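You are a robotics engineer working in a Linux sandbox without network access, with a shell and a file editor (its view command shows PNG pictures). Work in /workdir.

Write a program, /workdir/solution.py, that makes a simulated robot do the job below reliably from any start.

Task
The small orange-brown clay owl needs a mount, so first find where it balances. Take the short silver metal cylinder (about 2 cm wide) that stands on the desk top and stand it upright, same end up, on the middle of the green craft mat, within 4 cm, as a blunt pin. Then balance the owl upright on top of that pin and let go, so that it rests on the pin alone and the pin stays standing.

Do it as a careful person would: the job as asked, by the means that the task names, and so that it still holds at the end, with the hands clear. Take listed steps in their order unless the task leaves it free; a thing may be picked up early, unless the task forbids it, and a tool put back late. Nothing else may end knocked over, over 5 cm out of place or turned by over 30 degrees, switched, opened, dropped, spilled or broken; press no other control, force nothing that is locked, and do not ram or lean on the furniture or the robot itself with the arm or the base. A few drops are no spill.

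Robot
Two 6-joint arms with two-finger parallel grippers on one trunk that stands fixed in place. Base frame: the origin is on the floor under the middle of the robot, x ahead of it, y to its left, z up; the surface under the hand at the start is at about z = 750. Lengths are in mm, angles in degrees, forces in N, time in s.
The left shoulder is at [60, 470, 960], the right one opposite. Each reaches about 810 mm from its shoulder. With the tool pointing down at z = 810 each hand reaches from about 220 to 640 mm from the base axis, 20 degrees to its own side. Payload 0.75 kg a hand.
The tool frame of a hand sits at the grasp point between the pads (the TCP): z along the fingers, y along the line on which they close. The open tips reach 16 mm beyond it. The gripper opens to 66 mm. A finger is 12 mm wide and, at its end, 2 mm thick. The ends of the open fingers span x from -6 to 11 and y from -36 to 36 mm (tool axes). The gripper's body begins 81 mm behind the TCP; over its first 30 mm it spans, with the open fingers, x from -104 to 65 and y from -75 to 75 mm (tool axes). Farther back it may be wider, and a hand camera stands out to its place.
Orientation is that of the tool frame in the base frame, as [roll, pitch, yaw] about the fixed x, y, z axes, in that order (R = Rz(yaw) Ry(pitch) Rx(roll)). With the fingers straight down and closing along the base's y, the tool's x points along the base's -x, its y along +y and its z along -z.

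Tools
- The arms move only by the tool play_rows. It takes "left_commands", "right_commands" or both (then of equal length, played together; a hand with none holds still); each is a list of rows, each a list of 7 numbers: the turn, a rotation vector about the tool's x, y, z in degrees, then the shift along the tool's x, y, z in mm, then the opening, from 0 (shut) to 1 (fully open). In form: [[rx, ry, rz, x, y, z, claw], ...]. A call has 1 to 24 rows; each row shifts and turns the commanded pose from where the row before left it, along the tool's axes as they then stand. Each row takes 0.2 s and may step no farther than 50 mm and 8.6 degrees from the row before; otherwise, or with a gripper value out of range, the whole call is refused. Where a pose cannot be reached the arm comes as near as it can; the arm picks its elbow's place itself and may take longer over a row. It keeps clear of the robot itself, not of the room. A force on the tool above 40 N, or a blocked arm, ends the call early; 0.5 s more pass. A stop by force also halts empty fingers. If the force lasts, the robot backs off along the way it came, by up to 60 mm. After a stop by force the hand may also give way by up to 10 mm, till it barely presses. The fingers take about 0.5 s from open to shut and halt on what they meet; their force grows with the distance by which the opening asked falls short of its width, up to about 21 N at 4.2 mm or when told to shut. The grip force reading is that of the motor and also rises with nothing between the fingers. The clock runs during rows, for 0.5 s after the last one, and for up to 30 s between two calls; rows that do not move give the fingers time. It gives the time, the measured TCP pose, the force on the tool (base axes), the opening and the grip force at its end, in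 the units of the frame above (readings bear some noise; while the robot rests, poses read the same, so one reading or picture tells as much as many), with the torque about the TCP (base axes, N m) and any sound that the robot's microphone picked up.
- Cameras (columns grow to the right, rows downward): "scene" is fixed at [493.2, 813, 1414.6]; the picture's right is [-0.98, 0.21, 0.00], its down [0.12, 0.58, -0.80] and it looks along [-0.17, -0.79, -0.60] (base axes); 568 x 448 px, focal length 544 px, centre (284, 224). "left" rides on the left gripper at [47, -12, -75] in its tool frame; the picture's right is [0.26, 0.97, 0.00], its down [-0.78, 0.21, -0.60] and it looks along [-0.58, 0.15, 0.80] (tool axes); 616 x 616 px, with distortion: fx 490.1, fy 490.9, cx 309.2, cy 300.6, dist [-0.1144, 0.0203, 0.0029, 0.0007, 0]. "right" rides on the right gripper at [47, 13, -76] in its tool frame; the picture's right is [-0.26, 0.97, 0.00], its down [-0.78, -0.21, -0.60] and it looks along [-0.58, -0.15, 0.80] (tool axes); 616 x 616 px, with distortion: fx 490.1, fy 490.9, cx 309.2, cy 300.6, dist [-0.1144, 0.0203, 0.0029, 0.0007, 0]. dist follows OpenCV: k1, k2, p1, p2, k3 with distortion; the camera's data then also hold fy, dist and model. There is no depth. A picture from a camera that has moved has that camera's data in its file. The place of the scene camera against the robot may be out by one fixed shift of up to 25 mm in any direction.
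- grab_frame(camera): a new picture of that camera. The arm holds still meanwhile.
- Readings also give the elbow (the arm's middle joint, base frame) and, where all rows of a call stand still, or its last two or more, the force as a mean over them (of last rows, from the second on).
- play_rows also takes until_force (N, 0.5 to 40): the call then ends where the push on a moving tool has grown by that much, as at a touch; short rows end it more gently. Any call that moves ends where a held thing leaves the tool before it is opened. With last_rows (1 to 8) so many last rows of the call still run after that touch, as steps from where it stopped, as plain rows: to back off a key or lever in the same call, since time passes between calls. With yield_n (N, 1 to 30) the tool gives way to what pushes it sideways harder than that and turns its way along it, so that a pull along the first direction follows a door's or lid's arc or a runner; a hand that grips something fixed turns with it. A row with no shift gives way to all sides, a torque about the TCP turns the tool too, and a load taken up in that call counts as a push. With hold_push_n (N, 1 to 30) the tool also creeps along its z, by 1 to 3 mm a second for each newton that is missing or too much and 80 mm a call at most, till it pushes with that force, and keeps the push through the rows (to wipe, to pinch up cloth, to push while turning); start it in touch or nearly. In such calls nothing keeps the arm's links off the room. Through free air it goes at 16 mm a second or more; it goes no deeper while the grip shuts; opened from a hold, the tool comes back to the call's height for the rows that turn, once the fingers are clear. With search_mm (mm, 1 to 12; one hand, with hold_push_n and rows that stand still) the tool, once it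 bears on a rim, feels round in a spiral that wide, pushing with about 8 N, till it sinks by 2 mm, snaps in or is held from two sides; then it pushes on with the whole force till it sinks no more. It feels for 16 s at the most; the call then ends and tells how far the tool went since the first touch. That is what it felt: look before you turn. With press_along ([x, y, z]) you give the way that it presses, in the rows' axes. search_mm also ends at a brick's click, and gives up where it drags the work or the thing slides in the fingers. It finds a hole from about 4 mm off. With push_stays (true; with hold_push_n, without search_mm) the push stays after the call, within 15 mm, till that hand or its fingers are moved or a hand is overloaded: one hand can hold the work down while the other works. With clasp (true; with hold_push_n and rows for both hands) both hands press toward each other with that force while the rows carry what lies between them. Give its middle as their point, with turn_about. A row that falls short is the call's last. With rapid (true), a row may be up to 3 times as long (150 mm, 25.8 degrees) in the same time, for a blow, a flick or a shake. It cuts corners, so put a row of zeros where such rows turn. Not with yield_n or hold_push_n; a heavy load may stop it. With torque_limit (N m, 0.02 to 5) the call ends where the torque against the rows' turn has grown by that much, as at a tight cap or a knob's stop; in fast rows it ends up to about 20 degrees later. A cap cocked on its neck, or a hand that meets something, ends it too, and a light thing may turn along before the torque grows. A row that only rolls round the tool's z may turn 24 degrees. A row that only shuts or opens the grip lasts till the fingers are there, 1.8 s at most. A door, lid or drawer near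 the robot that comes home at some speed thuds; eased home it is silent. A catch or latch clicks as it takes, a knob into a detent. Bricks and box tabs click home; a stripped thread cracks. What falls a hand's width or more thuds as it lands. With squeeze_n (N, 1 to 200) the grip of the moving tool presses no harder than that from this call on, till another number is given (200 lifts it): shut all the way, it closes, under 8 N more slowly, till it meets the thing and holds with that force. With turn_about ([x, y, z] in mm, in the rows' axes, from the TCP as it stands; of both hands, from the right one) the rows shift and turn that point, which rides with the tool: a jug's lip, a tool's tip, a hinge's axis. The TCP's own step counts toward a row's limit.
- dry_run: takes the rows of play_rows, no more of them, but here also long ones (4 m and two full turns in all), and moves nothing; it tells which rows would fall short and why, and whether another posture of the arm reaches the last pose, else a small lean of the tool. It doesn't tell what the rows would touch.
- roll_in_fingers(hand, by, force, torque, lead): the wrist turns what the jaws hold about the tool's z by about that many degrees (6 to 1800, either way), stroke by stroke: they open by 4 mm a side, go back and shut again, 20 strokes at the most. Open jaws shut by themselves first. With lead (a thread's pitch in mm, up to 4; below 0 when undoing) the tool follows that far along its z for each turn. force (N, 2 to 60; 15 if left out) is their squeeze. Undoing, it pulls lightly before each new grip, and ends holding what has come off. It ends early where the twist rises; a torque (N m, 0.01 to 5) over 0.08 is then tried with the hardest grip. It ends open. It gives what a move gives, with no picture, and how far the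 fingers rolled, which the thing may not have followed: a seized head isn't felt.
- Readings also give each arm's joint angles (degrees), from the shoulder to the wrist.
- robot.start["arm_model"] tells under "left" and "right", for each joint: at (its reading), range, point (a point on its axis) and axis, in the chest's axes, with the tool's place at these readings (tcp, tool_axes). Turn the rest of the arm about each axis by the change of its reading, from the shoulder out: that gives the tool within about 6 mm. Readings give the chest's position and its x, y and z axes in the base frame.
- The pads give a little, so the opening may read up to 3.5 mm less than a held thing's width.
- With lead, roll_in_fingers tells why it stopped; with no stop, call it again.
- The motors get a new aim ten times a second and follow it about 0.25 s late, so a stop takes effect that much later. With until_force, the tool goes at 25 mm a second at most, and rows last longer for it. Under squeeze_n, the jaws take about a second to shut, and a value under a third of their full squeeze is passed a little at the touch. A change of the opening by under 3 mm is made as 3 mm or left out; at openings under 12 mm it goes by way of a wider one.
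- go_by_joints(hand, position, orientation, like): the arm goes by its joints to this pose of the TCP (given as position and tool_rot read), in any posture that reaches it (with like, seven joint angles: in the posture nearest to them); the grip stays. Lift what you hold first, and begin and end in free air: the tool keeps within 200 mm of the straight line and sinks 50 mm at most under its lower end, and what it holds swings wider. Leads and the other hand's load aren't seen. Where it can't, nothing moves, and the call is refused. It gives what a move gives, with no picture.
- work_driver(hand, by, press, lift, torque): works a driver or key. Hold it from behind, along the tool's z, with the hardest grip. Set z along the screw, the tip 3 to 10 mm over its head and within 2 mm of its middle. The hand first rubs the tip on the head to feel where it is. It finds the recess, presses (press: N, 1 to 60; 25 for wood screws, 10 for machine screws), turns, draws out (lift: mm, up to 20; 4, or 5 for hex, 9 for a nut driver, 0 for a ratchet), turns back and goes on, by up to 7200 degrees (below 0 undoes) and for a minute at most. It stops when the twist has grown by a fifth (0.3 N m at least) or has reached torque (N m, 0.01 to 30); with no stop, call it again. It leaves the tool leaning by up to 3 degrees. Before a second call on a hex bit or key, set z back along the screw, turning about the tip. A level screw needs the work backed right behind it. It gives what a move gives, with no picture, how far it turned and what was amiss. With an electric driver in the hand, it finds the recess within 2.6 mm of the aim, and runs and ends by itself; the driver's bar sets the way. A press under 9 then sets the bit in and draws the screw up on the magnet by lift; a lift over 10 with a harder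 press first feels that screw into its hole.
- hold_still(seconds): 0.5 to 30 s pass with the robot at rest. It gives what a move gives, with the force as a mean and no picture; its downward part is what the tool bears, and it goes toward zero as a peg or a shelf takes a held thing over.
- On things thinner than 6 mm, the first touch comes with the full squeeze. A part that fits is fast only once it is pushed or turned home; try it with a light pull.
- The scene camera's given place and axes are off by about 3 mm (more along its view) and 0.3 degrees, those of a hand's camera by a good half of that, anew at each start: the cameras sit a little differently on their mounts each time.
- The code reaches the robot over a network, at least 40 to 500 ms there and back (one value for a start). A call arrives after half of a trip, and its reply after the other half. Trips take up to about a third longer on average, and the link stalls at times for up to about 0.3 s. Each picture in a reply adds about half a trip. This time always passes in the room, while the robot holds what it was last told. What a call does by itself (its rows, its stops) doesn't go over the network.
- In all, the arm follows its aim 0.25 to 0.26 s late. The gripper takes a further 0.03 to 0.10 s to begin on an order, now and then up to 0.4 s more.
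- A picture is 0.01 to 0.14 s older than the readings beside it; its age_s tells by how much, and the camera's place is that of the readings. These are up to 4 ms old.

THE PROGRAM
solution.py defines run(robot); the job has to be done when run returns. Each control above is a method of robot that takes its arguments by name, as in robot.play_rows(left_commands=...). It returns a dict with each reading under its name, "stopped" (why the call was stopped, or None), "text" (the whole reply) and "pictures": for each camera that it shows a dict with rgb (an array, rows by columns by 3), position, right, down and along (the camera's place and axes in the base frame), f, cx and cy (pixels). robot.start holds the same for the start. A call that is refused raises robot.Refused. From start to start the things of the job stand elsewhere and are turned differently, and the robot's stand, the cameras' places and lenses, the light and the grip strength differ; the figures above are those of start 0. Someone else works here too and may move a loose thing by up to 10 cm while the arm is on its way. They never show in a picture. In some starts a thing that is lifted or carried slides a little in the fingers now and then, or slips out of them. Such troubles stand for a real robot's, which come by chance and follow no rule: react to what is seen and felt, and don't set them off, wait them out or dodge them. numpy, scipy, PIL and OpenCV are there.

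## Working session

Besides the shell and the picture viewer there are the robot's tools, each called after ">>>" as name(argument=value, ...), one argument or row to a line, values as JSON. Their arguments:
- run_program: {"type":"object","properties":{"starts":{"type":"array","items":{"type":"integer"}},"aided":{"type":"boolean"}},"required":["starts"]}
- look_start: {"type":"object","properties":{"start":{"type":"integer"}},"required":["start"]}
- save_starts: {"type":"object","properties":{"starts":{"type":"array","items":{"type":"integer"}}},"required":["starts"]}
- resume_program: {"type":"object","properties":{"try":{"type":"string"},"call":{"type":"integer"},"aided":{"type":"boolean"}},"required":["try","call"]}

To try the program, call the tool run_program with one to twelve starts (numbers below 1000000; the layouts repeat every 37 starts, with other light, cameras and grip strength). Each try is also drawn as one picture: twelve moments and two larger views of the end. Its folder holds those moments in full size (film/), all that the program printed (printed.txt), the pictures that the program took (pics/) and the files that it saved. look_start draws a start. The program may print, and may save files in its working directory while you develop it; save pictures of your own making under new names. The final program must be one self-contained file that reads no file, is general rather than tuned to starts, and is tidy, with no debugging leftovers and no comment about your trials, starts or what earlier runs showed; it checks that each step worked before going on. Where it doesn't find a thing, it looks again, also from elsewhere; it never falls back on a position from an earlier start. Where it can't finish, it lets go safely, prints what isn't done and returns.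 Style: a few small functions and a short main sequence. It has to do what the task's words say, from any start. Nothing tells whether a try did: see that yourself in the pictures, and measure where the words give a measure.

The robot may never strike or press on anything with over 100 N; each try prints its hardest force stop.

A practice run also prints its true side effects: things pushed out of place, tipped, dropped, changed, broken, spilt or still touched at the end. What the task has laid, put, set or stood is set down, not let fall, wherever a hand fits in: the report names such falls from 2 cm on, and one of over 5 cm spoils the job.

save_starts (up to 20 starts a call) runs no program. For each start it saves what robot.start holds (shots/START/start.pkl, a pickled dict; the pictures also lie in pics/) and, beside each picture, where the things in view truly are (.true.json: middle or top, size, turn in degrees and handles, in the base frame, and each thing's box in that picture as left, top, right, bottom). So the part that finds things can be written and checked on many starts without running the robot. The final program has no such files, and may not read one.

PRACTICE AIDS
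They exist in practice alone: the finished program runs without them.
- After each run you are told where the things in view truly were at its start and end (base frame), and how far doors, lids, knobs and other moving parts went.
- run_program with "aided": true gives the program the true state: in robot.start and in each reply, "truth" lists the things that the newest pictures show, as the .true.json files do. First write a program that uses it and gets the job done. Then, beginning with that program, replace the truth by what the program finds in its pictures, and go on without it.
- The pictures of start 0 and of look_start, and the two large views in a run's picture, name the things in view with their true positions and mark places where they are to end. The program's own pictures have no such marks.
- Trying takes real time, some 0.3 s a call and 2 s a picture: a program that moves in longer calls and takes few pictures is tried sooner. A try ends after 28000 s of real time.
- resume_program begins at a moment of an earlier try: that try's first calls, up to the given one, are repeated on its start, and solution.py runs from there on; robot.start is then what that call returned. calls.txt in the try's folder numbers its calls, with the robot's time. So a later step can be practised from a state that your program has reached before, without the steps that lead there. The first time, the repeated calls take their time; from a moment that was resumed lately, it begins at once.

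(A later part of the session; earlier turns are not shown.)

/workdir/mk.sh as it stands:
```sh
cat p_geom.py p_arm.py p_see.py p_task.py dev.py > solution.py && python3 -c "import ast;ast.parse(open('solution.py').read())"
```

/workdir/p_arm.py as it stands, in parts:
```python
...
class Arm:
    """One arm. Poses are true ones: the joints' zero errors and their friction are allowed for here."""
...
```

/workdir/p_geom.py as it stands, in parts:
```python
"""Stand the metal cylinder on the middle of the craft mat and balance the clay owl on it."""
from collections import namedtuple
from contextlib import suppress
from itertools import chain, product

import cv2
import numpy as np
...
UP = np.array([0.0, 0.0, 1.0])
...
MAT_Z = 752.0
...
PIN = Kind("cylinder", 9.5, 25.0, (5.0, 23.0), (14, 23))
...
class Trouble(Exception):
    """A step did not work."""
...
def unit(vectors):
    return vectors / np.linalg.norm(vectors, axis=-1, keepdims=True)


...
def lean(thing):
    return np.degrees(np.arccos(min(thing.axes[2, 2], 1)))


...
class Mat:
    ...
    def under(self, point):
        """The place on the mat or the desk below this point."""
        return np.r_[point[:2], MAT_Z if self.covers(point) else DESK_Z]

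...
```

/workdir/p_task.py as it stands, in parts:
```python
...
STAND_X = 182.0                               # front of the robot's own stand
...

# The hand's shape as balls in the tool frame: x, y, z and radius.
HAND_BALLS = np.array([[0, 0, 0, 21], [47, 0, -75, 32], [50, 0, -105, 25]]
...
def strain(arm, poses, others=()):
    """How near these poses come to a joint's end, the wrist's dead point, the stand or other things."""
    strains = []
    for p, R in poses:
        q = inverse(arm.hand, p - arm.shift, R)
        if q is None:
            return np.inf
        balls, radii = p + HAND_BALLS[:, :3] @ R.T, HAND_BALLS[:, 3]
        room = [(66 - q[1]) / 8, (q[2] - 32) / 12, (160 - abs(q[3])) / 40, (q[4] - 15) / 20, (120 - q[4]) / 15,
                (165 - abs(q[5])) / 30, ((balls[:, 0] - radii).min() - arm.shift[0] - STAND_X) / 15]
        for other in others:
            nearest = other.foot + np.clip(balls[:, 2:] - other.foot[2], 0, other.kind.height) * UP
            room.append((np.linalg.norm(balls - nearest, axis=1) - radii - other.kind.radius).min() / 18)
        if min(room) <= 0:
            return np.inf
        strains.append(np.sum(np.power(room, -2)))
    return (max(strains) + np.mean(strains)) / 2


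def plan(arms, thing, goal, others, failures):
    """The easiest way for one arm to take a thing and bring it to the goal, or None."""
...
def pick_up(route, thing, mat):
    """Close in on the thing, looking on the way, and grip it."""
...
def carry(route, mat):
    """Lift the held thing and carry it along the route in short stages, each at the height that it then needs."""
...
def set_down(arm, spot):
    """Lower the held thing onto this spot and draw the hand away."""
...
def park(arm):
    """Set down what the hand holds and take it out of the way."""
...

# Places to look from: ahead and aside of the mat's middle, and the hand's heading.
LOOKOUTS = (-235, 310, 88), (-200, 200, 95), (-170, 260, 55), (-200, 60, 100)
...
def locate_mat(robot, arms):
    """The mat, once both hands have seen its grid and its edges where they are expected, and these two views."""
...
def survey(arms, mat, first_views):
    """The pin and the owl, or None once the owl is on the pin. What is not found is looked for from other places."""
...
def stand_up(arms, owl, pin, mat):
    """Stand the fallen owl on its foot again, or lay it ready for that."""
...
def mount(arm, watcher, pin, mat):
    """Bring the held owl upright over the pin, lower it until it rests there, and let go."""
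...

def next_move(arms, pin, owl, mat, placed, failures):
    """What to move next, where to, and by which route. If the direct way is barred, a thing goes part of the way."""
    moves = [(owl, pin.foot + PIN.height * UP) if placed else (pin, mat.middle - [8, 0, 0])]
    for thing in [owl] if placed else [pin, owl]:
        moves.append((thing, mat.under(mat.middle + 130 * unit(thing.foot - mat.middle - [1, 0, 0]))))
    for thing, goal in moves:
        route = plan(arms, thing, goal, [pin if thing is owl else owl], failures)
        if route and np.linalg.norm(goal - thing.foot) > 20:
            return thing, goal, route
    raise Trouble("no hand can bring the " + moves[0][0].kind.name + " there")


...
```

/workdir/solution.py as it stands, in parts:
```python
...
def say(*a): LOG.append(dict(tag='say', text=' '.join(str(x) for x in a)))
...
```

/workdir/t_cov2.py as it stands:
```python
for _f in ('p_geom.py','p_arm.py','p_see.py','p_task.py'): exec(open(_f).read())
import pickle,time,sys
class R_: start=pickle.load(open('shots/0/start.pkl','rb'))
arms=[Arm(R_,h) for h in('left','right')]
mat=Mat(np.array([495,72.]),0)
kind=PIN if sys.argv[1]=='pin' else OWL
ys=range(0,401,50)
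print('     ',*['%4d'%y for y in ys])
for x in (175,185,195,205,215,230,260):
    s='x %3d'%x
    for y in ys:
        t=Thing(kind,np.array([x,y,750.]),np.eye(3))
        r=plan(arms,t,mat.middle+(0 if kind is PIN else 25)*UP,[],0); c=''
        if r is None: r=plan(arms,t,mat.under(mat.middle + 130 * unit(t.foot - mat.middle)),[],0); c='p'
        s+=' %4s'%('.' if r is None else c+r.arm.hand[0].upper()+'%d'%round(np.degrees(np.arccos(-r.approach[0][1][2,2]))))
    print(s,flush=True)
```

View /workdir/view/m.png

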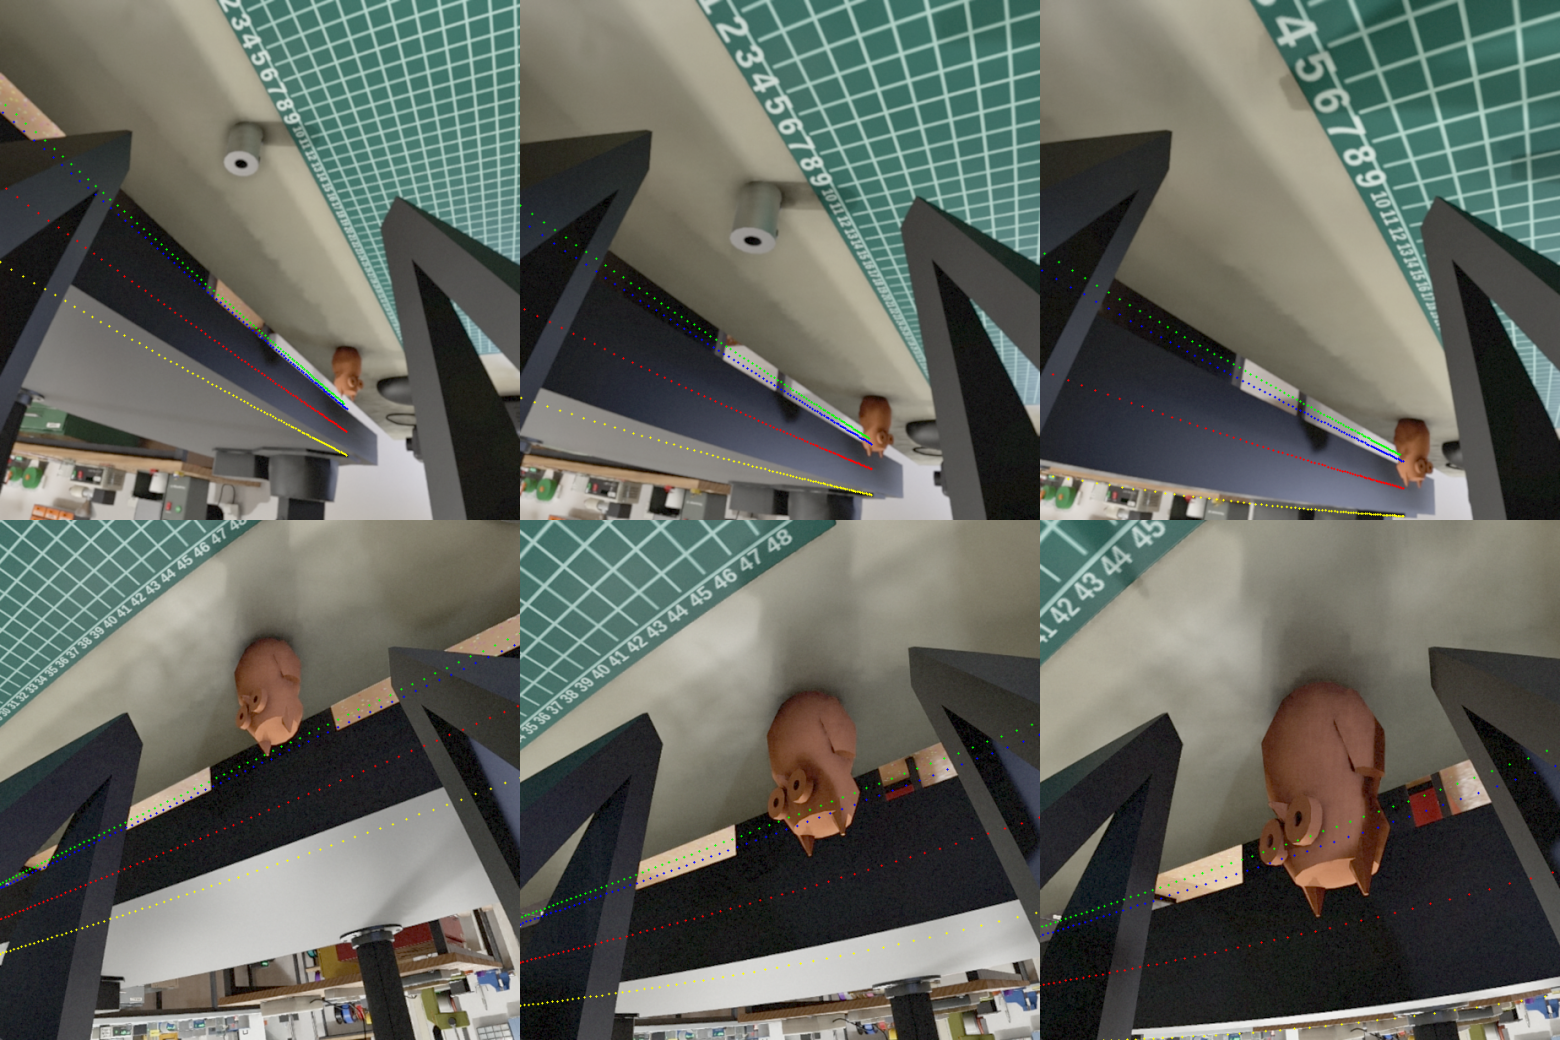

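```bash
cd /workdir && python3 - <<'EOF'
s=open('p_task.py').read()
s=s.replace("((balls[:, 0] - radii).min() - arm.shift[0] - STAND_X) / 15]","((balls[:, 0] - radii)[1:].min() - arm.shift[0] - STAND_X) / 15]")
s=s.replace("# The hand's shape as balls in the tool frame: x, y, z and radius.","# The held thing and then the hand, as balls in the tool frame: x, y, z and radius.")
open('p_task.py','w').write(s)
EOF
(python3 t_cov2.py pin > /tmp/c1.txt &  python3 t_cov2.py owl > /tmp/c2.txt; wait); cat /tmp/c1.txt /tmp/c2.txt; cat t_held2.py | head -40; sh mk.sh
```

```text
         0   50  100  150  200  250  300  350  400
x 175    .    .    .    .    .    .    .    .    .
x 185    .    .    .    .    .    .    .    .    .
x 195  L22  L22  L22  L22  L22  L22  L22    .    .
x 205  L22  L22  L22  L22  L22  L22  L22  L22    .
x 215  L22  L22  L22  L22  L22  L22  L22  L22  L22
x 230  L22  L22  L22  L22  L22  L22  L22  L22  L22
x 260  L22  L22  L22  L22  L22  L22  L22  L22  L22
         0   50  100  150  200  250  300  350  400
x 175    .    .    .    .    .    .    .    .    .
x 185    .    .    .    .    .    .    .    .    .
x 195  L22  L22  L22  L22  L22  L22  L22    .    .
x 205  L22  L22  L22  L22  L22  L22  L22  L22    .
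x 215  L22  L22  L22  L22  L22  L22  L22  L22    .
x 230  L22  L22  L22  L22  L22  L22  L22  L22  L22
x 260  L22  L22  L22  L22  L22  L22  L22  L22  L22
from lib import *
from multiprocessing import Pool
C=pickle.load(open('held_cases.pkl','rb'))
def tr2(views,gate,*guesses):
    outl=[np.vstack(clay_outlines(v)+[np.zeros((0,3))]) for v in views]
    return best(fit_owl([(v,o[owl_gaps(v,o,g.foot,g.axes)<gate]) for v,o in zip(views,outl)],g.foot,g.axes,HELD) for g in guesses)
def job(c):
    run,i,e,g,tr,t,slip=c; v=view_of(e); out=[]
    down=lambda h:g._replace(foot=g.foot-h*UP); H=g.foot[2]-751
    for s,o in (track_owl([v],g,down(12)), track_owl([v],g,down(H/2),down(H)), tr2([v],15,g,down(H/2),down(H)), tr2([v],8,g,down(H/2),down(H))):
        out.append((s,np.linalg.norm(centre(o)-tr-28.2*UP),lean(o)))
    return run,i,slip,t['tilt'],out
with Pool(2) as p: res=p.map(job,C)
for run,i,slip,tilt,out in res:
    if slip or max(o[1] for o in out)>4 or min(o[0] for o in out)<0.6: print(run,i,'SLIP' if slip else '',tilt,' | '.join('%.2f e%.1f l%.0f'%o for o in out))
print(np.mean([r[-1] for r in res],0)*[100,1,1])
```

>>> run_program(
  starts=[264,41],
  aided=true,
)

```text
start 264: the program ran to its end; ended at 170 s after 152 calls; force stops 0; side effects: none; picture: runs/037_start264/film.png
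truly, at the start (base frame, mm): shaft coupler middle [286.0, 226.0, 762.0], turned 59.0 degrees; green craft mat middle [495.0, 72.0, 751.0], turned -90.0 degrees; clay owl middle [244.0, -127.0, 778.0], turned 114.0 degrees; motor mount middle [349.0, 390.0, 758.0], turned -90.0 degrees; computer mouse middle [315.0, -278.0, 765.0], turned -96.0 degrees; filament tube middle [506.0, -344.0, 1097.0]; laptop lid middle [340.0, 670.0, 774.0], turned to -0.0 degrees (shut 0.0, open 115.0); usb stick middle [550.0, 630.0, 803.0], turned -90.0 degrees; laptop middle [340.0, 670.0, 758.0], turned -90.0 degrees; usb hub middle [550.0, 630.0, 765.0], turned -90.0 degrees; usb cable middle [694.0, 424.0, 753.0]; feeder tube middle [655.0, -285.0, 1129.0]; orange test lead middle [694.0, -210.0, 753.0]
truly, at the end (base frame, mm): shaft coupler middle [488.0, 69.0, 764.0], turned 126.0 degrees; green craft mat middle [495.0, 72.0, 751.0], turned -90.0 degrees; clay owl middle [488.0, 71.0, 805.0], turned 58.0 degrees; filament tube middle [506.0, -344.0, 1097.0]; desk printer print head middle [487.0, -504.0, 924.0], slid to 0.0 (shut 0.0, open 140.0); computer mouse middle [315.0, -278.0, 765.0], turned -96.0 degrees; motor mount middle [349.0, 390.0, 758.0], turned -90.0 degrees; desk printer gantry middle [541.0, -504.0, 896.0], slid to -0.0 (shut 0.0, open 240.0); short black lead middle [239.0, -536.0, 752.0]; black build plate middle [480.0, -549.0, 854.0], turned -90.0 degrees; desk printer bed middle [488.0, -547.0, 846.0], slid to 0.0 (shut 0.0, open 110.0); feeder tube middle [655.0, -285.0, 1129.0]
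truly, parts that move: laptop lid turns from 0 (shut) to 115 (open) degrees: -0 at the start, -0 to -0 on the way, -0 at the end; desk printer gantry slides from 0 (shut) to 240 (open) mm: -0 at the start, -0 to -0 on the way, -0 at the end; desk printer bed slides from 0 (shut) to 110 (open) mm: 0 at the start, 0 to 0 on the way, 0 at the end; belt tension knob turns from 0 (shut) to 360 (open) degrees: 0 at the start, 0 to 0 on the way, 0 at the end; desk printer print head slides from 0 (shut) to 140 (open) mm: 0 at the start, 0 to 0 on the way, 0 at the end; green organiser box left clip turns from 0 (shut) to 80 (open) degrees: 0 at the start, 0 to 0 on the way, 0 at the end; green organiser box right clip turns from 0 (shut) to 80 (open) degrees: 0 at the start, 0 to 0 on the way, 0 at the end; green organiser box lid turns from 0 (shut) to 110 (open) degrees: -0 at the start, -0 to -0 on the way, -0 at the end
Done: the owl rests on the cylinder in the middle of the mat.

start 41: the program ran to its end; ended at 166 s after 168 calls; force stops 0; side effects: none; picture: runs/037_start41/film.png
truly, at the start (base frame, mm): shaft coupler middle [303.0, 169.0, 762.0], turned 1.0 degrees; green craft mat middle [545.0, 22.0, 751.0], turned -90.0 degrees; clay owl middle [332.0, -144.0, 778.0], turned 110.0 degrees; motor mount middle [399.0, 340.0, 758.0], turned -90.0 degrees; computer mouse middle [365.0, -328.0, 765.0], turned -96.0 degrees; filament tube middle [556.0, -394.0, 1097.0]; feeder tube middle [705.0, -335.0, 1129.0]
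truly, at the end (base frame, mm): shaft coupler middle [534.0, 21.0, 764.0], turned 105.0 degrees; green craft mat middle [545.0, 22.0, 751.0], turned -90.0 degrees; clay owl middle [535.0, 20.0, 805.0], turned 152.0 degrees; filament tube middle [556.0, -394.0, 1097.0]; computer mouse middle [365.0, -328.0, 765.0], turned -96.0 degrees; motor mount middle [399.0, 340.0, 758.0], turned -90.0 degrees; desk printer print head middle [537.0, -554.0, 924.0], slid to 0.0 (shut 0.0, open 140.0); short black lead middle [289.0, -586.0, 752.0]; laptop lid middle [390.0, 620.0, 774.0], turned to -0.0 degrees (shut 0.0, open 115.0); desk printer gantry middle [591.0, -554.0, 896.0], slid to -0.0 (shut 0.0, open 240.0); black build plate middle [530.0, -599.0, 854.0], turned -90.0 degrees; desk printer bed middle [538.0, -597.0, 846.0], slid to 0.0 (shut 0.0, open 110.0); feeder tube middle [705.0, -335.0, 1129.0]
truly, parts that move: laptop lid turns from 0 (shut) to 115 (open) degrees: -0 at the start, -0 to -0 on the way, -0 at the end; desk printer print head slides from 0 (shut) to 140 (open) mm: 0 at the start, 0 to 0 on the way, 0 at the end; desk printer gantry slides from 0 (shut) to 240 (open) mm: -0 at the start, -0 to -0 on the way, -0 at the end; desk printer bed slides from 0 (shut) to 110 (open) mm: 0 at the start, 0 to 0 on the way, 0 at the end; belt tension knob turns from 0 (shut) to 360 (open) degrees: 0 at the start, 0 to 0 on the way, 0 at the end; green organiser box left clip turns from 0 (shut) to 80 (open) degrees: 0 at the start, 0 to 0 on the way, 0 at the end; green organiser box right clip turns from 0 (shut) to 80 (open) degrees: 0 at the start, 0 to 0 on the way, 0 at the end; green organiser box lid turns from 0 (shut) to 110 (open) degrees: -0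 at the start, -0 to -0 on the way, -0 at the end
Trouble: the cylinder is not where it was
Done: the owl rests on the cylinder in the middle of the mat.
```

```bash
cd /workdir && sed -n 14,26p runs/035_start264/calls.txt
```

```text
14 18.9 s grab_frame
15 19.4 s dry_run
16 21.4 s play_rows
17 21.7 s grab_frame
18 23.1 s play_rows
19 23.4 s dry_run
20 26.9 s play_rows
21 29.4 s go_by_joints
22 30.4 s go_by_joints
23 30.6 s grab_frame
24 32.7 s go_by_joints
25 32.9 s grab_frame
26 34.9 s go_by_joints
```

>>> resume_program(
  try="035_start264",
  call=22,
  aided=true,
)

```text
start 264: the program ran to its end; ended at 208 s after 161 calls; force stops 0; side effects: none; picture: runs/038_start264/film.png
truly, at the start (base frame, mm): shaft coupler middle [286.0, 226.0, 762.0], turned 59.0 degrees; green craft mat middle [495.0, 72.0, 751.0], turned -90.0 degrees; clay owl middle [244.0, -127.0, 778.0], turned 114.0 degrees; motor mount middle [349.0, 390.0, 758.0], turned -90.0 degrees; computer mouse middle [315.0, -278.0, 765.0], turned -96.0 degrees; filament tube middle [506.0, -344.0, 1097.0]; laptop lid middle [340.0, 670.0, 774.0], turned to -0.0 degrees (shut 0.0, open 115.0); usb stick middle [550.0, 630.0, 803.0], turned -90.0 degrees; laptop middle [340.0, 670.0, 758.0], turned -90.0 degrees; usb hub middle [550.0, 630.0, 765.0], turned -90.0 degrees; usb cable middle [694.0, 424.0, 753.0]; feeder tube middle [655.0, -285.0, 1129.0]; orange test lead middle [694.0, -210.0, 753.0]
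truly, at the end (base frame, mm): shaft coupler middle [487.0, 70.0, 764.0], turned 175.0 degrees; green craft mat middle [495.0, 72.0, 751.0], turned -90.0 degrees; clay owl middle [487.0, 68.0, 805.0], turned -178.0 degrees; filament tube middle [506.0, -344.0, 1097.0]; desk printer print head middle [487.0, -504.0, 924.0], slid to 0.0 (shut 0.0, open 140.0); computer mouse middle [315.0, -278.0, 765.0], turned -96.0 degrees; motor mount middle [349.0, 390.0, 758.0], turned -90.0 degrees; desk printer gantry middle [541.0, -504.0, 896.0], slid to -0.0 (shut 0.0, open 240.0); short black lead middle [239.0, -536.0, 752.0]; black build plate middle [480.0, -549.0, 854.0], turned -90.0 degrees; desk printer bed middle [488.0, -547.0, 846.0], slid to 0.0 (shut 0.0, open 110.0); feeder tube middle [655.0, -285.0, 1129.0]
truly, parts that move: laptop lid turns from 0 (shut) to 115 (open) degrees: -0 at the start, -0 to -0 on the way, -0 at the end; desk printer gantry slides from 0 (shut) to 240 (open) mm: -0 at the start, -0 to -0 on the way, -0 at the end; desk printer bed slides from 0 (shut) to 110 (open) mm: 0 at the start, 0 to 0 on the way, 0 at the end; belt tension knob turns from 0 (shut) to 360 (open) degrees: 0 at the start, 0 to 0 on the way, 0 at the end; desk printer print head slides from 0 (shut) to 140 (open) mm: 0 at the start, 0 to 0 on the way, 0 at the end; green organiser box right clip turns from 0 (shut) to 80 (open) degrees: 0 at the start, 0 to 0 on the way, 0 at the end; green organiser box left clip turns from 0 (shut) to 80 (open) degrees: 0 at the start, 0 to 0 on the way, 0 at the end; blue spring clamp jaw turns from 0 (shut) to 38 (open) degrees: -0 at the start, -0 to -0 on the way, -0 at the end
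Done: the owl rests on the cylinder in the middle of the mat.
```

```bash
cd /workdir && head -18 runs/038_start264/say.txt | cut -c1-160; cat > x_noscene.py <<'EOF'

_fm = find_mat
def find_mat(views):
    if views[0].rgb.shape[0] != views[0].rgb.shape[1]: return None
    m = _fm(views); say('mat', m and (m.middle, m.yaw)); return m
EOF
cat x_noscene.py >> solution.py
```

```text
look 0 l grid [ 0.1  0.   0.   0.6  1.5 -2.8] [ 5.5 -0.7 -0.8] {'coupler': ([202.0, 275.0, 762.0], 0), 'owl': ([244.0, -127.0, 778.0], 0)}
look 1 r grid [-0.1 -0.  -0.   1.  -0.7  2.3] [-1.1 -2.4  2.4] {'coupler': ([202.0, 275.0, 762.0], 0), 'owl': ([244.0, -127.0, 778.0], 0)}
  find cylinder 1.17 ('err', array([1. , 0.5, 1.5]))
  find cylinder 1.11 ('err', array([ 0.9, -2.1,  1.7]))
  find owl 0.86 ('err', array([0.7, 2.1, 1.2]))
  find owl 0.93 ('err', array([ 0.7, -0.6,  1.6]))
plan cylinder [193.  283.5 751. ] left tilt 22 heading -180 -63 via [ 40. -70.   0.]
look 2 l nogrid [ 0.1  0.   0.   0.6  1.5 -2.8] [ 5.5 -0.7 -0.8] {'coupler': ([202.0, 275.0, 762.0], 0), 'owl': ([244.0, -127.0, 778.0], 0)}
  find cylinder 1.05 ('err', array([ 2. , -0.8,  0.5]))
    48.2 l go [264.  282.2 818. ] err [ 0.6 -0.  -1.7] F [2.3, -1.4, 6.2] w 66.0
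look 3 l nogrid [ 0.1  0.   0.   0.6  1.5 -2.8] [ 5.5 -0.7 -0.8] {'coupler': ([202.0, 275.0, 762.0], 0), 'owl': ([244.0, -127.0, 778.0], 0)}
  find cylinder 0.76 ('err', array([ 1.6, -0.5,  0.5]))
    50.8 l go [226.6 282.5 785. ] err [-0.7 -0.2  0.3] F [4.3, -1.5, 6.3] w 66.0
look 4 l nogrid [ 0.1  0.   0.   0.6  1.5 -2.8] [ 5.5 -0.7 -0.8] {'coupler': ([202.0, 275.0, 762.0], 0), 'owl': ([244.0, -127.0, 778.0], 0)}
  find cylinder 0.98 ('err', array([ 1.3, -0.9,  0.5]))
    53.3 l go [198.3 282.1 773. ] err [ 0.6 -0.1 -0.4] F [3.7, -1.3, 6.8] w 66.0
    57.3 l go [198.  283.5 791.4] err [ 0.1 -0.7 -0.4] F [-0.3, -1.2, -12.0] w 17.7
look 5 l nogrid [ 0.1  0.   0.   0.6  1.5 -2.8] [ 5.5 -0.7 -0.8] {'coupler': ([202.0, 276.0, 781.0], 0), 'owl': ([244.0, -127.0, 778.0], 0)}
```

>>> run_program(
  starts=[56,58,61],
  aided=true,
)

```text
start 56: the program ran to its end; ended at 175 s after 171 calls; force stops 0; side effects: none; picture: runs/039_start56/film.png
truly, at the start (base frame, mm): shaft coupler middle [304.0, 175.0, 762.0], turned -137.0 degrees; green craft mat middle [545.0, 72.0, 751.0], turned -90.0 degrees; clay owl middle [293.0, -160.0, 778.0], turned -157.0 degrees; computer mouse middle [365.0, -278.0, 765.0], turned -96.0 degrees; filament tube middle [556.0, -344.0, 1097.0]; motor mount middle [399.0, 390.0, 758.0], turned -90.0 degrees; feeder tube middle [705.0, -285.0, 1129.0]
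truly, at the end (base frame, mm): shaft coupler middle [538.0, 71.0, 764.0], turned -78.0 degrees; green craft mat middle [545.0, 72.0, 751.0], turned -90.0 degrees; clay owl middle [539.0, 70.0, 805.0], turned -139.0 degrees; filament tube middle [556.0, -344.0, 1097.0]; computer mouse middle [365.0, -278.0, 765.0], turned -96.0 degrees; belt tension knob middle [305.0, -537.0, 800.0], turned to 0.0 degrees (shut 0.0, open 360.0); motor mount middle [399.0, 390.0, 758.0], turned -90.0 degrees; desk printer print head middle [537.0, -504.0, 924.0], slid to 0.0 (shut 0.0, open 140.0); short black lead middle [289.0, -536.0, 752.0]; print head cable middle [596.0, -546.0, 1103.0]; desk printer gantry middle [591.0, -504.0, 896.0], slid to -0.0 (shut 0.0, open 240.0); black build plate middle [530.0, -549.0, 854.0], turned -90.0 degrees; desk printer bed middle [538.0, -546.0, 846.0], slid to 0.0 (shut 0.0, open 110.0); feeder tube middle [705.0, -285.0, 1129.0]
truly, parts that move: desk printer print head slides from 0 (shut) to 140 (open) mm: 0 at the start, 0 to 0 on the way, 0 at the end; desk printer gantry slides from 0 (shut) to 240 (open) mm: -0 at the start, -0 to -0 on the way, -0 at the end; desk printer bed slides from 0 (shut) to 110 (open) mm: 0 at the start, 0 to 0 on the way, 0 at the end; belt tension knob turns from 0 (shut) to 360 (open) degrees: 0 at the start, 0 to 0 on the way, 0 at the end; laptop lid turns from 0 (shut) to 115 (open) degrees: -0 at the start, -0 to -0 on the way, -0 at the end; green organiser box right clip turns from 0 (shut) to 80 (open) degrees: 0 at the start, 0 to 0 on the way, 0 at the end; green organiser box left clip turns from 0 (shut) to 80 (open) degrees: 0 at the start, 0 to 0 on the way, 0 at the end; blue spring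 clamp jaw turns from 0 (shut) to 38 (open) degrees: -0 at the start, -0 to -0 on the way, -0 at the end
Trouble: the cylinder is not where it was
Done: the owl rests on the cylinder in the middle of the mat.

start 58: the program ran to its end; ended at 211 s after 184 calls; force stops 0; side effects: none; picture: runs/039_start58/film.png
truly, at the start (base frame, mm): shaft coupler middle [327.0, -18.0, 762.0], turned -112.0 degrees; green craft mat middle [595.0, -78.0, 751.0], turned -90.0 degrees; clay owl middle [383.0, -241.0, 778.0], turned 164.0 degrees; computer mouse middle [415.0, -428.0, 765.0], turned -96.0 degrees; filament tube middle [606.0, -494.0, 1097.0]; motor mount middle [449.0, 240.0, 758.0], turned -90.0 degrees
truly, at the end (base frame, mm): shaft coupler middle [588.0, -76.0, 764.0], turned 175.0 degrees; green craft mat middle [595.0, -78.0, 751.0], turned -90.0 degrees; clay owl middle [588.0, -75.0, 805.0], turned 108.0 degrees; laptop lid middle [440.0, 520.0, 774.0], turned to -0.0 degrees (shut 0.0, open 115.0); computer mouse middle [415.0, -428.0, 765.0], turned -96.0 degrees; motor mount middle [449.0, 240.0, 758.0], turned -90.0 degrees; laptop middle [440.0, 520.0, 758.0], turned -90.0 degrees; filament tube middle [606.0, -494.0, 1097.0]
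truly, parts that move: laptop lid turns from 0 (shut) to 115 (open) degrees: -0 at the start, -0 to -0 on the way, -0 at the end; desk printer print head slides from 0 (shut) to 140 (open) mm: 0 at the start, 0 to 0 on the way, 0 at the end; belt tension knob turns from 0 (shut) to 360 (open) degrees: 0 at the start, 0 to 0 on the way, 0 at the end; desk printer gantry slides from 0 (shut) to 240 (open) mm: -0 at the start, -0 to -0 on the way, -0 at the end; desk printer bed slides from 0 (shut) to 110 (open) mm: 0 at the start, 0 to 0 on the way, 0 at the end; green organiser box left clip turns from 0 (shut) to 80 (open) degrees: 0 at the start, 0 to 0 on the way, 0 at the end; green organiser box right clip turns from 0 (shut) to 80 (open) degrees: 0 at the start, 0 to 0 on the way, 0 at the end; green organiser box lid turns from 0 (shut) to 110 (open) degrees: -0 at the start, -0 to -0 on the way, -0 at the end
Trouble: the cylinder is not where it was
Done: the owl rests on the cylinder in the middle of the mat.

start 61: the program ran to its end; ended at 223 s after 181 calls; force stops 0; side effects: none; picture: runs/039_start61/film.png
truly, at the start (base frame, mm): shaft coupler middle [394.0, 69.0, 762.0], turned 50.0 degrees; green craft mat middle [595.0, -28.0, 751.0], turned -90.0 degrees; clay owl middle [341.0, -262.0, 778.0], turned -122.0 degrees; motor mount middle [449.0, 290.0, 758.0], turned -90.0 degrees; computer mouse middle [415.0, -378.0, 765.0], turned -96.0 degrees; filament tube middle [606.0, -444.0, 1097.0]
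truly, at the end (base frame, mm): shaft coupler middle [587.0, -27.0, 764.0], turned -17.0 degrees; green craft mat middle [595.0, -28.0, 751.0], turned -90.0 degrees; clay owl middle [589.0, -26.0, 805.0], turned 164.0 degrees; computer mouse middle [415.0, -378.0, 765.0], turned -96.0 degrees; motor mount middle [449.0, 290.0, 758.0], turned -90.0 degrees; filament tube middle [606.0, -444.0, 1097.0]; laptop lid middle [440.0, 570.0, 774.0], turned to -0.0 degrees (shut 0.0, open 115.0); laptop middle [440.0, 570.0, 758.0], turned -90.0 degrees; short black lead middle [339.0, -636.0, 752.0]
truly, parts that move: laptop lid turns from 0 (shut) to 115 (open) degrees: -0 at the start, -0 to -0 on the way, -0 at the end; desk printer gantry slides from 0 (shut) to 240 (open) mm: -0 at the start, -0 to -0 on the way, -0 at the end; desk printer bed slides from 0 (shut) to 110 (open) mm: 0 at the start, 0 to 0 on the way, 0 at the end; green organiser box left clip turns from 0 (shut) to 80 (open) degrees: 0 at the start, 0 to 0 on the way, 0 at the end; green organiser box lid turns from 0 (shut) to 110 (open) degrees: -0 at the start, -0 to -0 on the way, -0 at the end; green organiser box right clip turns from 0 (shut) to 80 (open) degrees: 0 at the start, 0 to 0 on the way, 0 at the end
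Trouble: the cylinder is not where it was
Done: the owl rests on the cylinder in the middle of the mat.
```

```bash
cd /workdir && python3 - <<'EOF'
s=open('p_task.py').read()
old=s[s.index('def next_move('):]
new='''def in_place(pin, mat):
    return np.linalg.norm(pin.foot - mat.middle) < 25


def next_move(arms, pin, owl, mat, failures):
    """What to move next, where to, and by which route. If the direct way is barred, a thing goes part of the way."""
    placed = in_place(pin, mat)
    moves = [(owl, pin.foot + PIN.height * UP) if placed else (pin, mat.middle - [8, 0, 0])]
    for thing in [owl] if placed else [pin, owl]:
        moves.append((thing, mat.under(mat.middle + 130 * unit(thing.foot - mat.middle - [1, 0, 0]))))
    for thing, goal in moves:
        route = plan(arms, thing, goal, [pin if thing is owl else owl], failures)
        if route and np.linalg.norm(goal - thing.foot) > 20:
            return thing, goal, route
    raise Trouble(f"no hand can bring the {moves[0][0].kind.name} there")


def advance(arms, pin, owl, mat, failures):
    """Do the step that is due: stand a fallen owl up, put the pin on the mat, or put the owl on the pin."""
    if lean(owl) > 45:
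        return stand_up(arms, owl, pin, mat)
    thing, goal, route = next_move(arms, pin, owl, mat, failures)
    pick_up(route, thing, mat)
    carry(route, mat)
    if goal[2] > MAT_Z:
        mount(route.arm, next(arm for arm in arms if arm is not route.arm), pin, mat)
    else:
        set_down(route.arm, goal)


def run(robot):
    """Clear the hands away, see how things stand, do the step that is due; and again, till the owl is on the pin."""
    arms = [Arm(robot, hand) for hand in ("left", "right")]
    placed, failures = False, 0
    for _ in range(MOST_ROUNDS):
        try:
            for arm in arms:
                park(arm)
            mat, views = locate_mat(robot, arms)
            things = survey(arms, mat, views)
            if things is None:
                print("Done: the owl rests on the cylinder in the middle of the mat.")
                return
            placed = in_place(things[0], mat)
            advance(arms, *things, mat, failures)
        except Trouble as trouble:
            print("Trouble:", trouble)
            failures += 1
            if failures == MOST_FAILURES:
                break
    for arm in arms:
        with suppress(Trouble):
            park(arm)
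    print("Not done: the owl is not on the cylinder" + ("." if placed else ", which is not on the middle of the mat."))
'''
s=s.replace(old,new)
s=s.replace('''# Places to look from:''','''MOST_ROUNDS, MOST_FAILURES = 30, 15

# Places to look from:''')
s=s.replace('''from the mat's''','''from the mat's''')
open('p_task.py','w').write(s)
EOF
cat > final.sh <<'EOF'
cat p_geom.py p_arm.py p_see.py p_task.py > solution.py && python3 -c "import ast;ast.parse(open('solution.py').read())"
EOF
sh final.sh; wc solution.py; awk 'length>120{print FNR": "length}' solution.py; python3 -m pyflakes solution.py 2>&1 | head; python3 - <<'EOF'
import ast,re
src=open('/workdir/solution.py').read(); t=ast.parse(src)
names=[]
for n in ast.walk(t):
    if isinstance(n,(ast.FunctionDef,ast.ClassDef)): names.append(n.name)
for n in t.body:
    if isinstance(n,ast.Assign):
        for x in ast.walk(n.targets[0]):
            if isinstance(x,ast.Name): names.append(x.id)
print([n for n in names if len(re.findall(r'\b'+n+r'\b',src))<2])
print(sorted(((n.end_lineno-n.lineno+1,n.name) for n in ast.walk(t) if isinstance(n,ast.FunctionDef)),reverse=True)[:8])
EOF
grep -n '#' solution.py
```

```text
  915  5883 43498 solution.py
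python3.13: No module named pyflakes
['run']
[(40, 'fit_grid'), (24, 'run'), (24, 'mount'), (24, 'find_pin'), (22, 'plan'), (18, 'grid_lines'), (17, 'strain'), (17, 'find_owl')]
16:CELL = 10.0                                   # pitch of the mat's printed grid
18:Kind = namedtuple("Kind", "name radius height grip widths")     # grip: the TCP, back and up from the foot
28:# ---------------------------------------------------------------- geometry
73:# ---------------------------------------------------------------- pictures
116:# ---------------------------------------------------------------- the mat as a ruler
168:    # Lock on to a well seen patch of the grid, then take in more and more of it.
225:            return False                      # a sliver of the grid does not overrule what is known
253:# ---------------------------------------------------------------- arms
300:        self.command = self.read_pose()           # where the motors were last told to be
302:        self.extra_lag = np.zeros((2, 6))         # learnt on the way, for rising and falling joint angles
411:# ---------------------------------------------------------------- finding the owl
423:# The owl's shape about the middle of its foot: wing, eye and ear; belly and head.
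432:STANDING = np.array([50, 50, 1, 0.003, 0.003, 5])      # how far a thing may be from a guess, in mm and radians
444:    bulk = cv2.dilate(cv2.erode(clay, np.ones((11, 11))), np.ones((41, 41)))       # leaves out thin leads
507:# ---------------------------------------------------------------- finding the cylinder
509:PIN_RINGS = np.array([2.8, 5.4, 8.3, 10.7])[:, None, None] * circle(24)    # either side of the bore's and the top's rim
550:# ---------------------------------------------------------------- planning
554:APPROACH = (90, 110), (65, 45), (28, 12), (0, 0)                # back and up from the grasp
556:LIFT = 17.0                                   # things are carried low, so that a slip does no harm
557:HALT = 60.0                                   # the last stretch of a carry runs along the fingers
558:STAND_X = 182.0                               # front of the robot's own stand
560:# Grips on a lying owl: the heading from its axis, and the tilt before and after the swing.
564:# The held thing and then the hand, as balls in the tool frame: x, y, z and radius.
601:            askew = (np.sin(2 * angle) ** 2 + np.cos(angle) ** 2) * (kind is OWL)       # least from wing to wing
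645:# ---------------------------------------------------------------- handling
744:# ---------------------------------------------------------------- the steps of the job
748:# Places to look from: ahead and aside of the mat's middle, and the hand's heading.
```

```bash
cd /workdir && python3 - <<'EOF'
s=open('p_geom.py').read()
s=s.replace('''"""Stand the metal cylinder on the middle of the craft mat and balance the clay owl on it."""
''','''"""Stand the metal cylinder on the middle of the craft mat and balance the clay owl on it.

The owl is solid and evenly built, so it balances over the middle of its foot. That point is found by fitting its
shape to the pictures. The mat's grid serves as a ruler for the hands' cameras. Lengths are in mm.
"""
''')
open('p_geom.py','w').write(s)
EOF
sh final.sh; cp solution.py bak/final_a.py; grep -nE 'open\(|pickle|truth|say\(' solution.py
```

```text
(no output)
```

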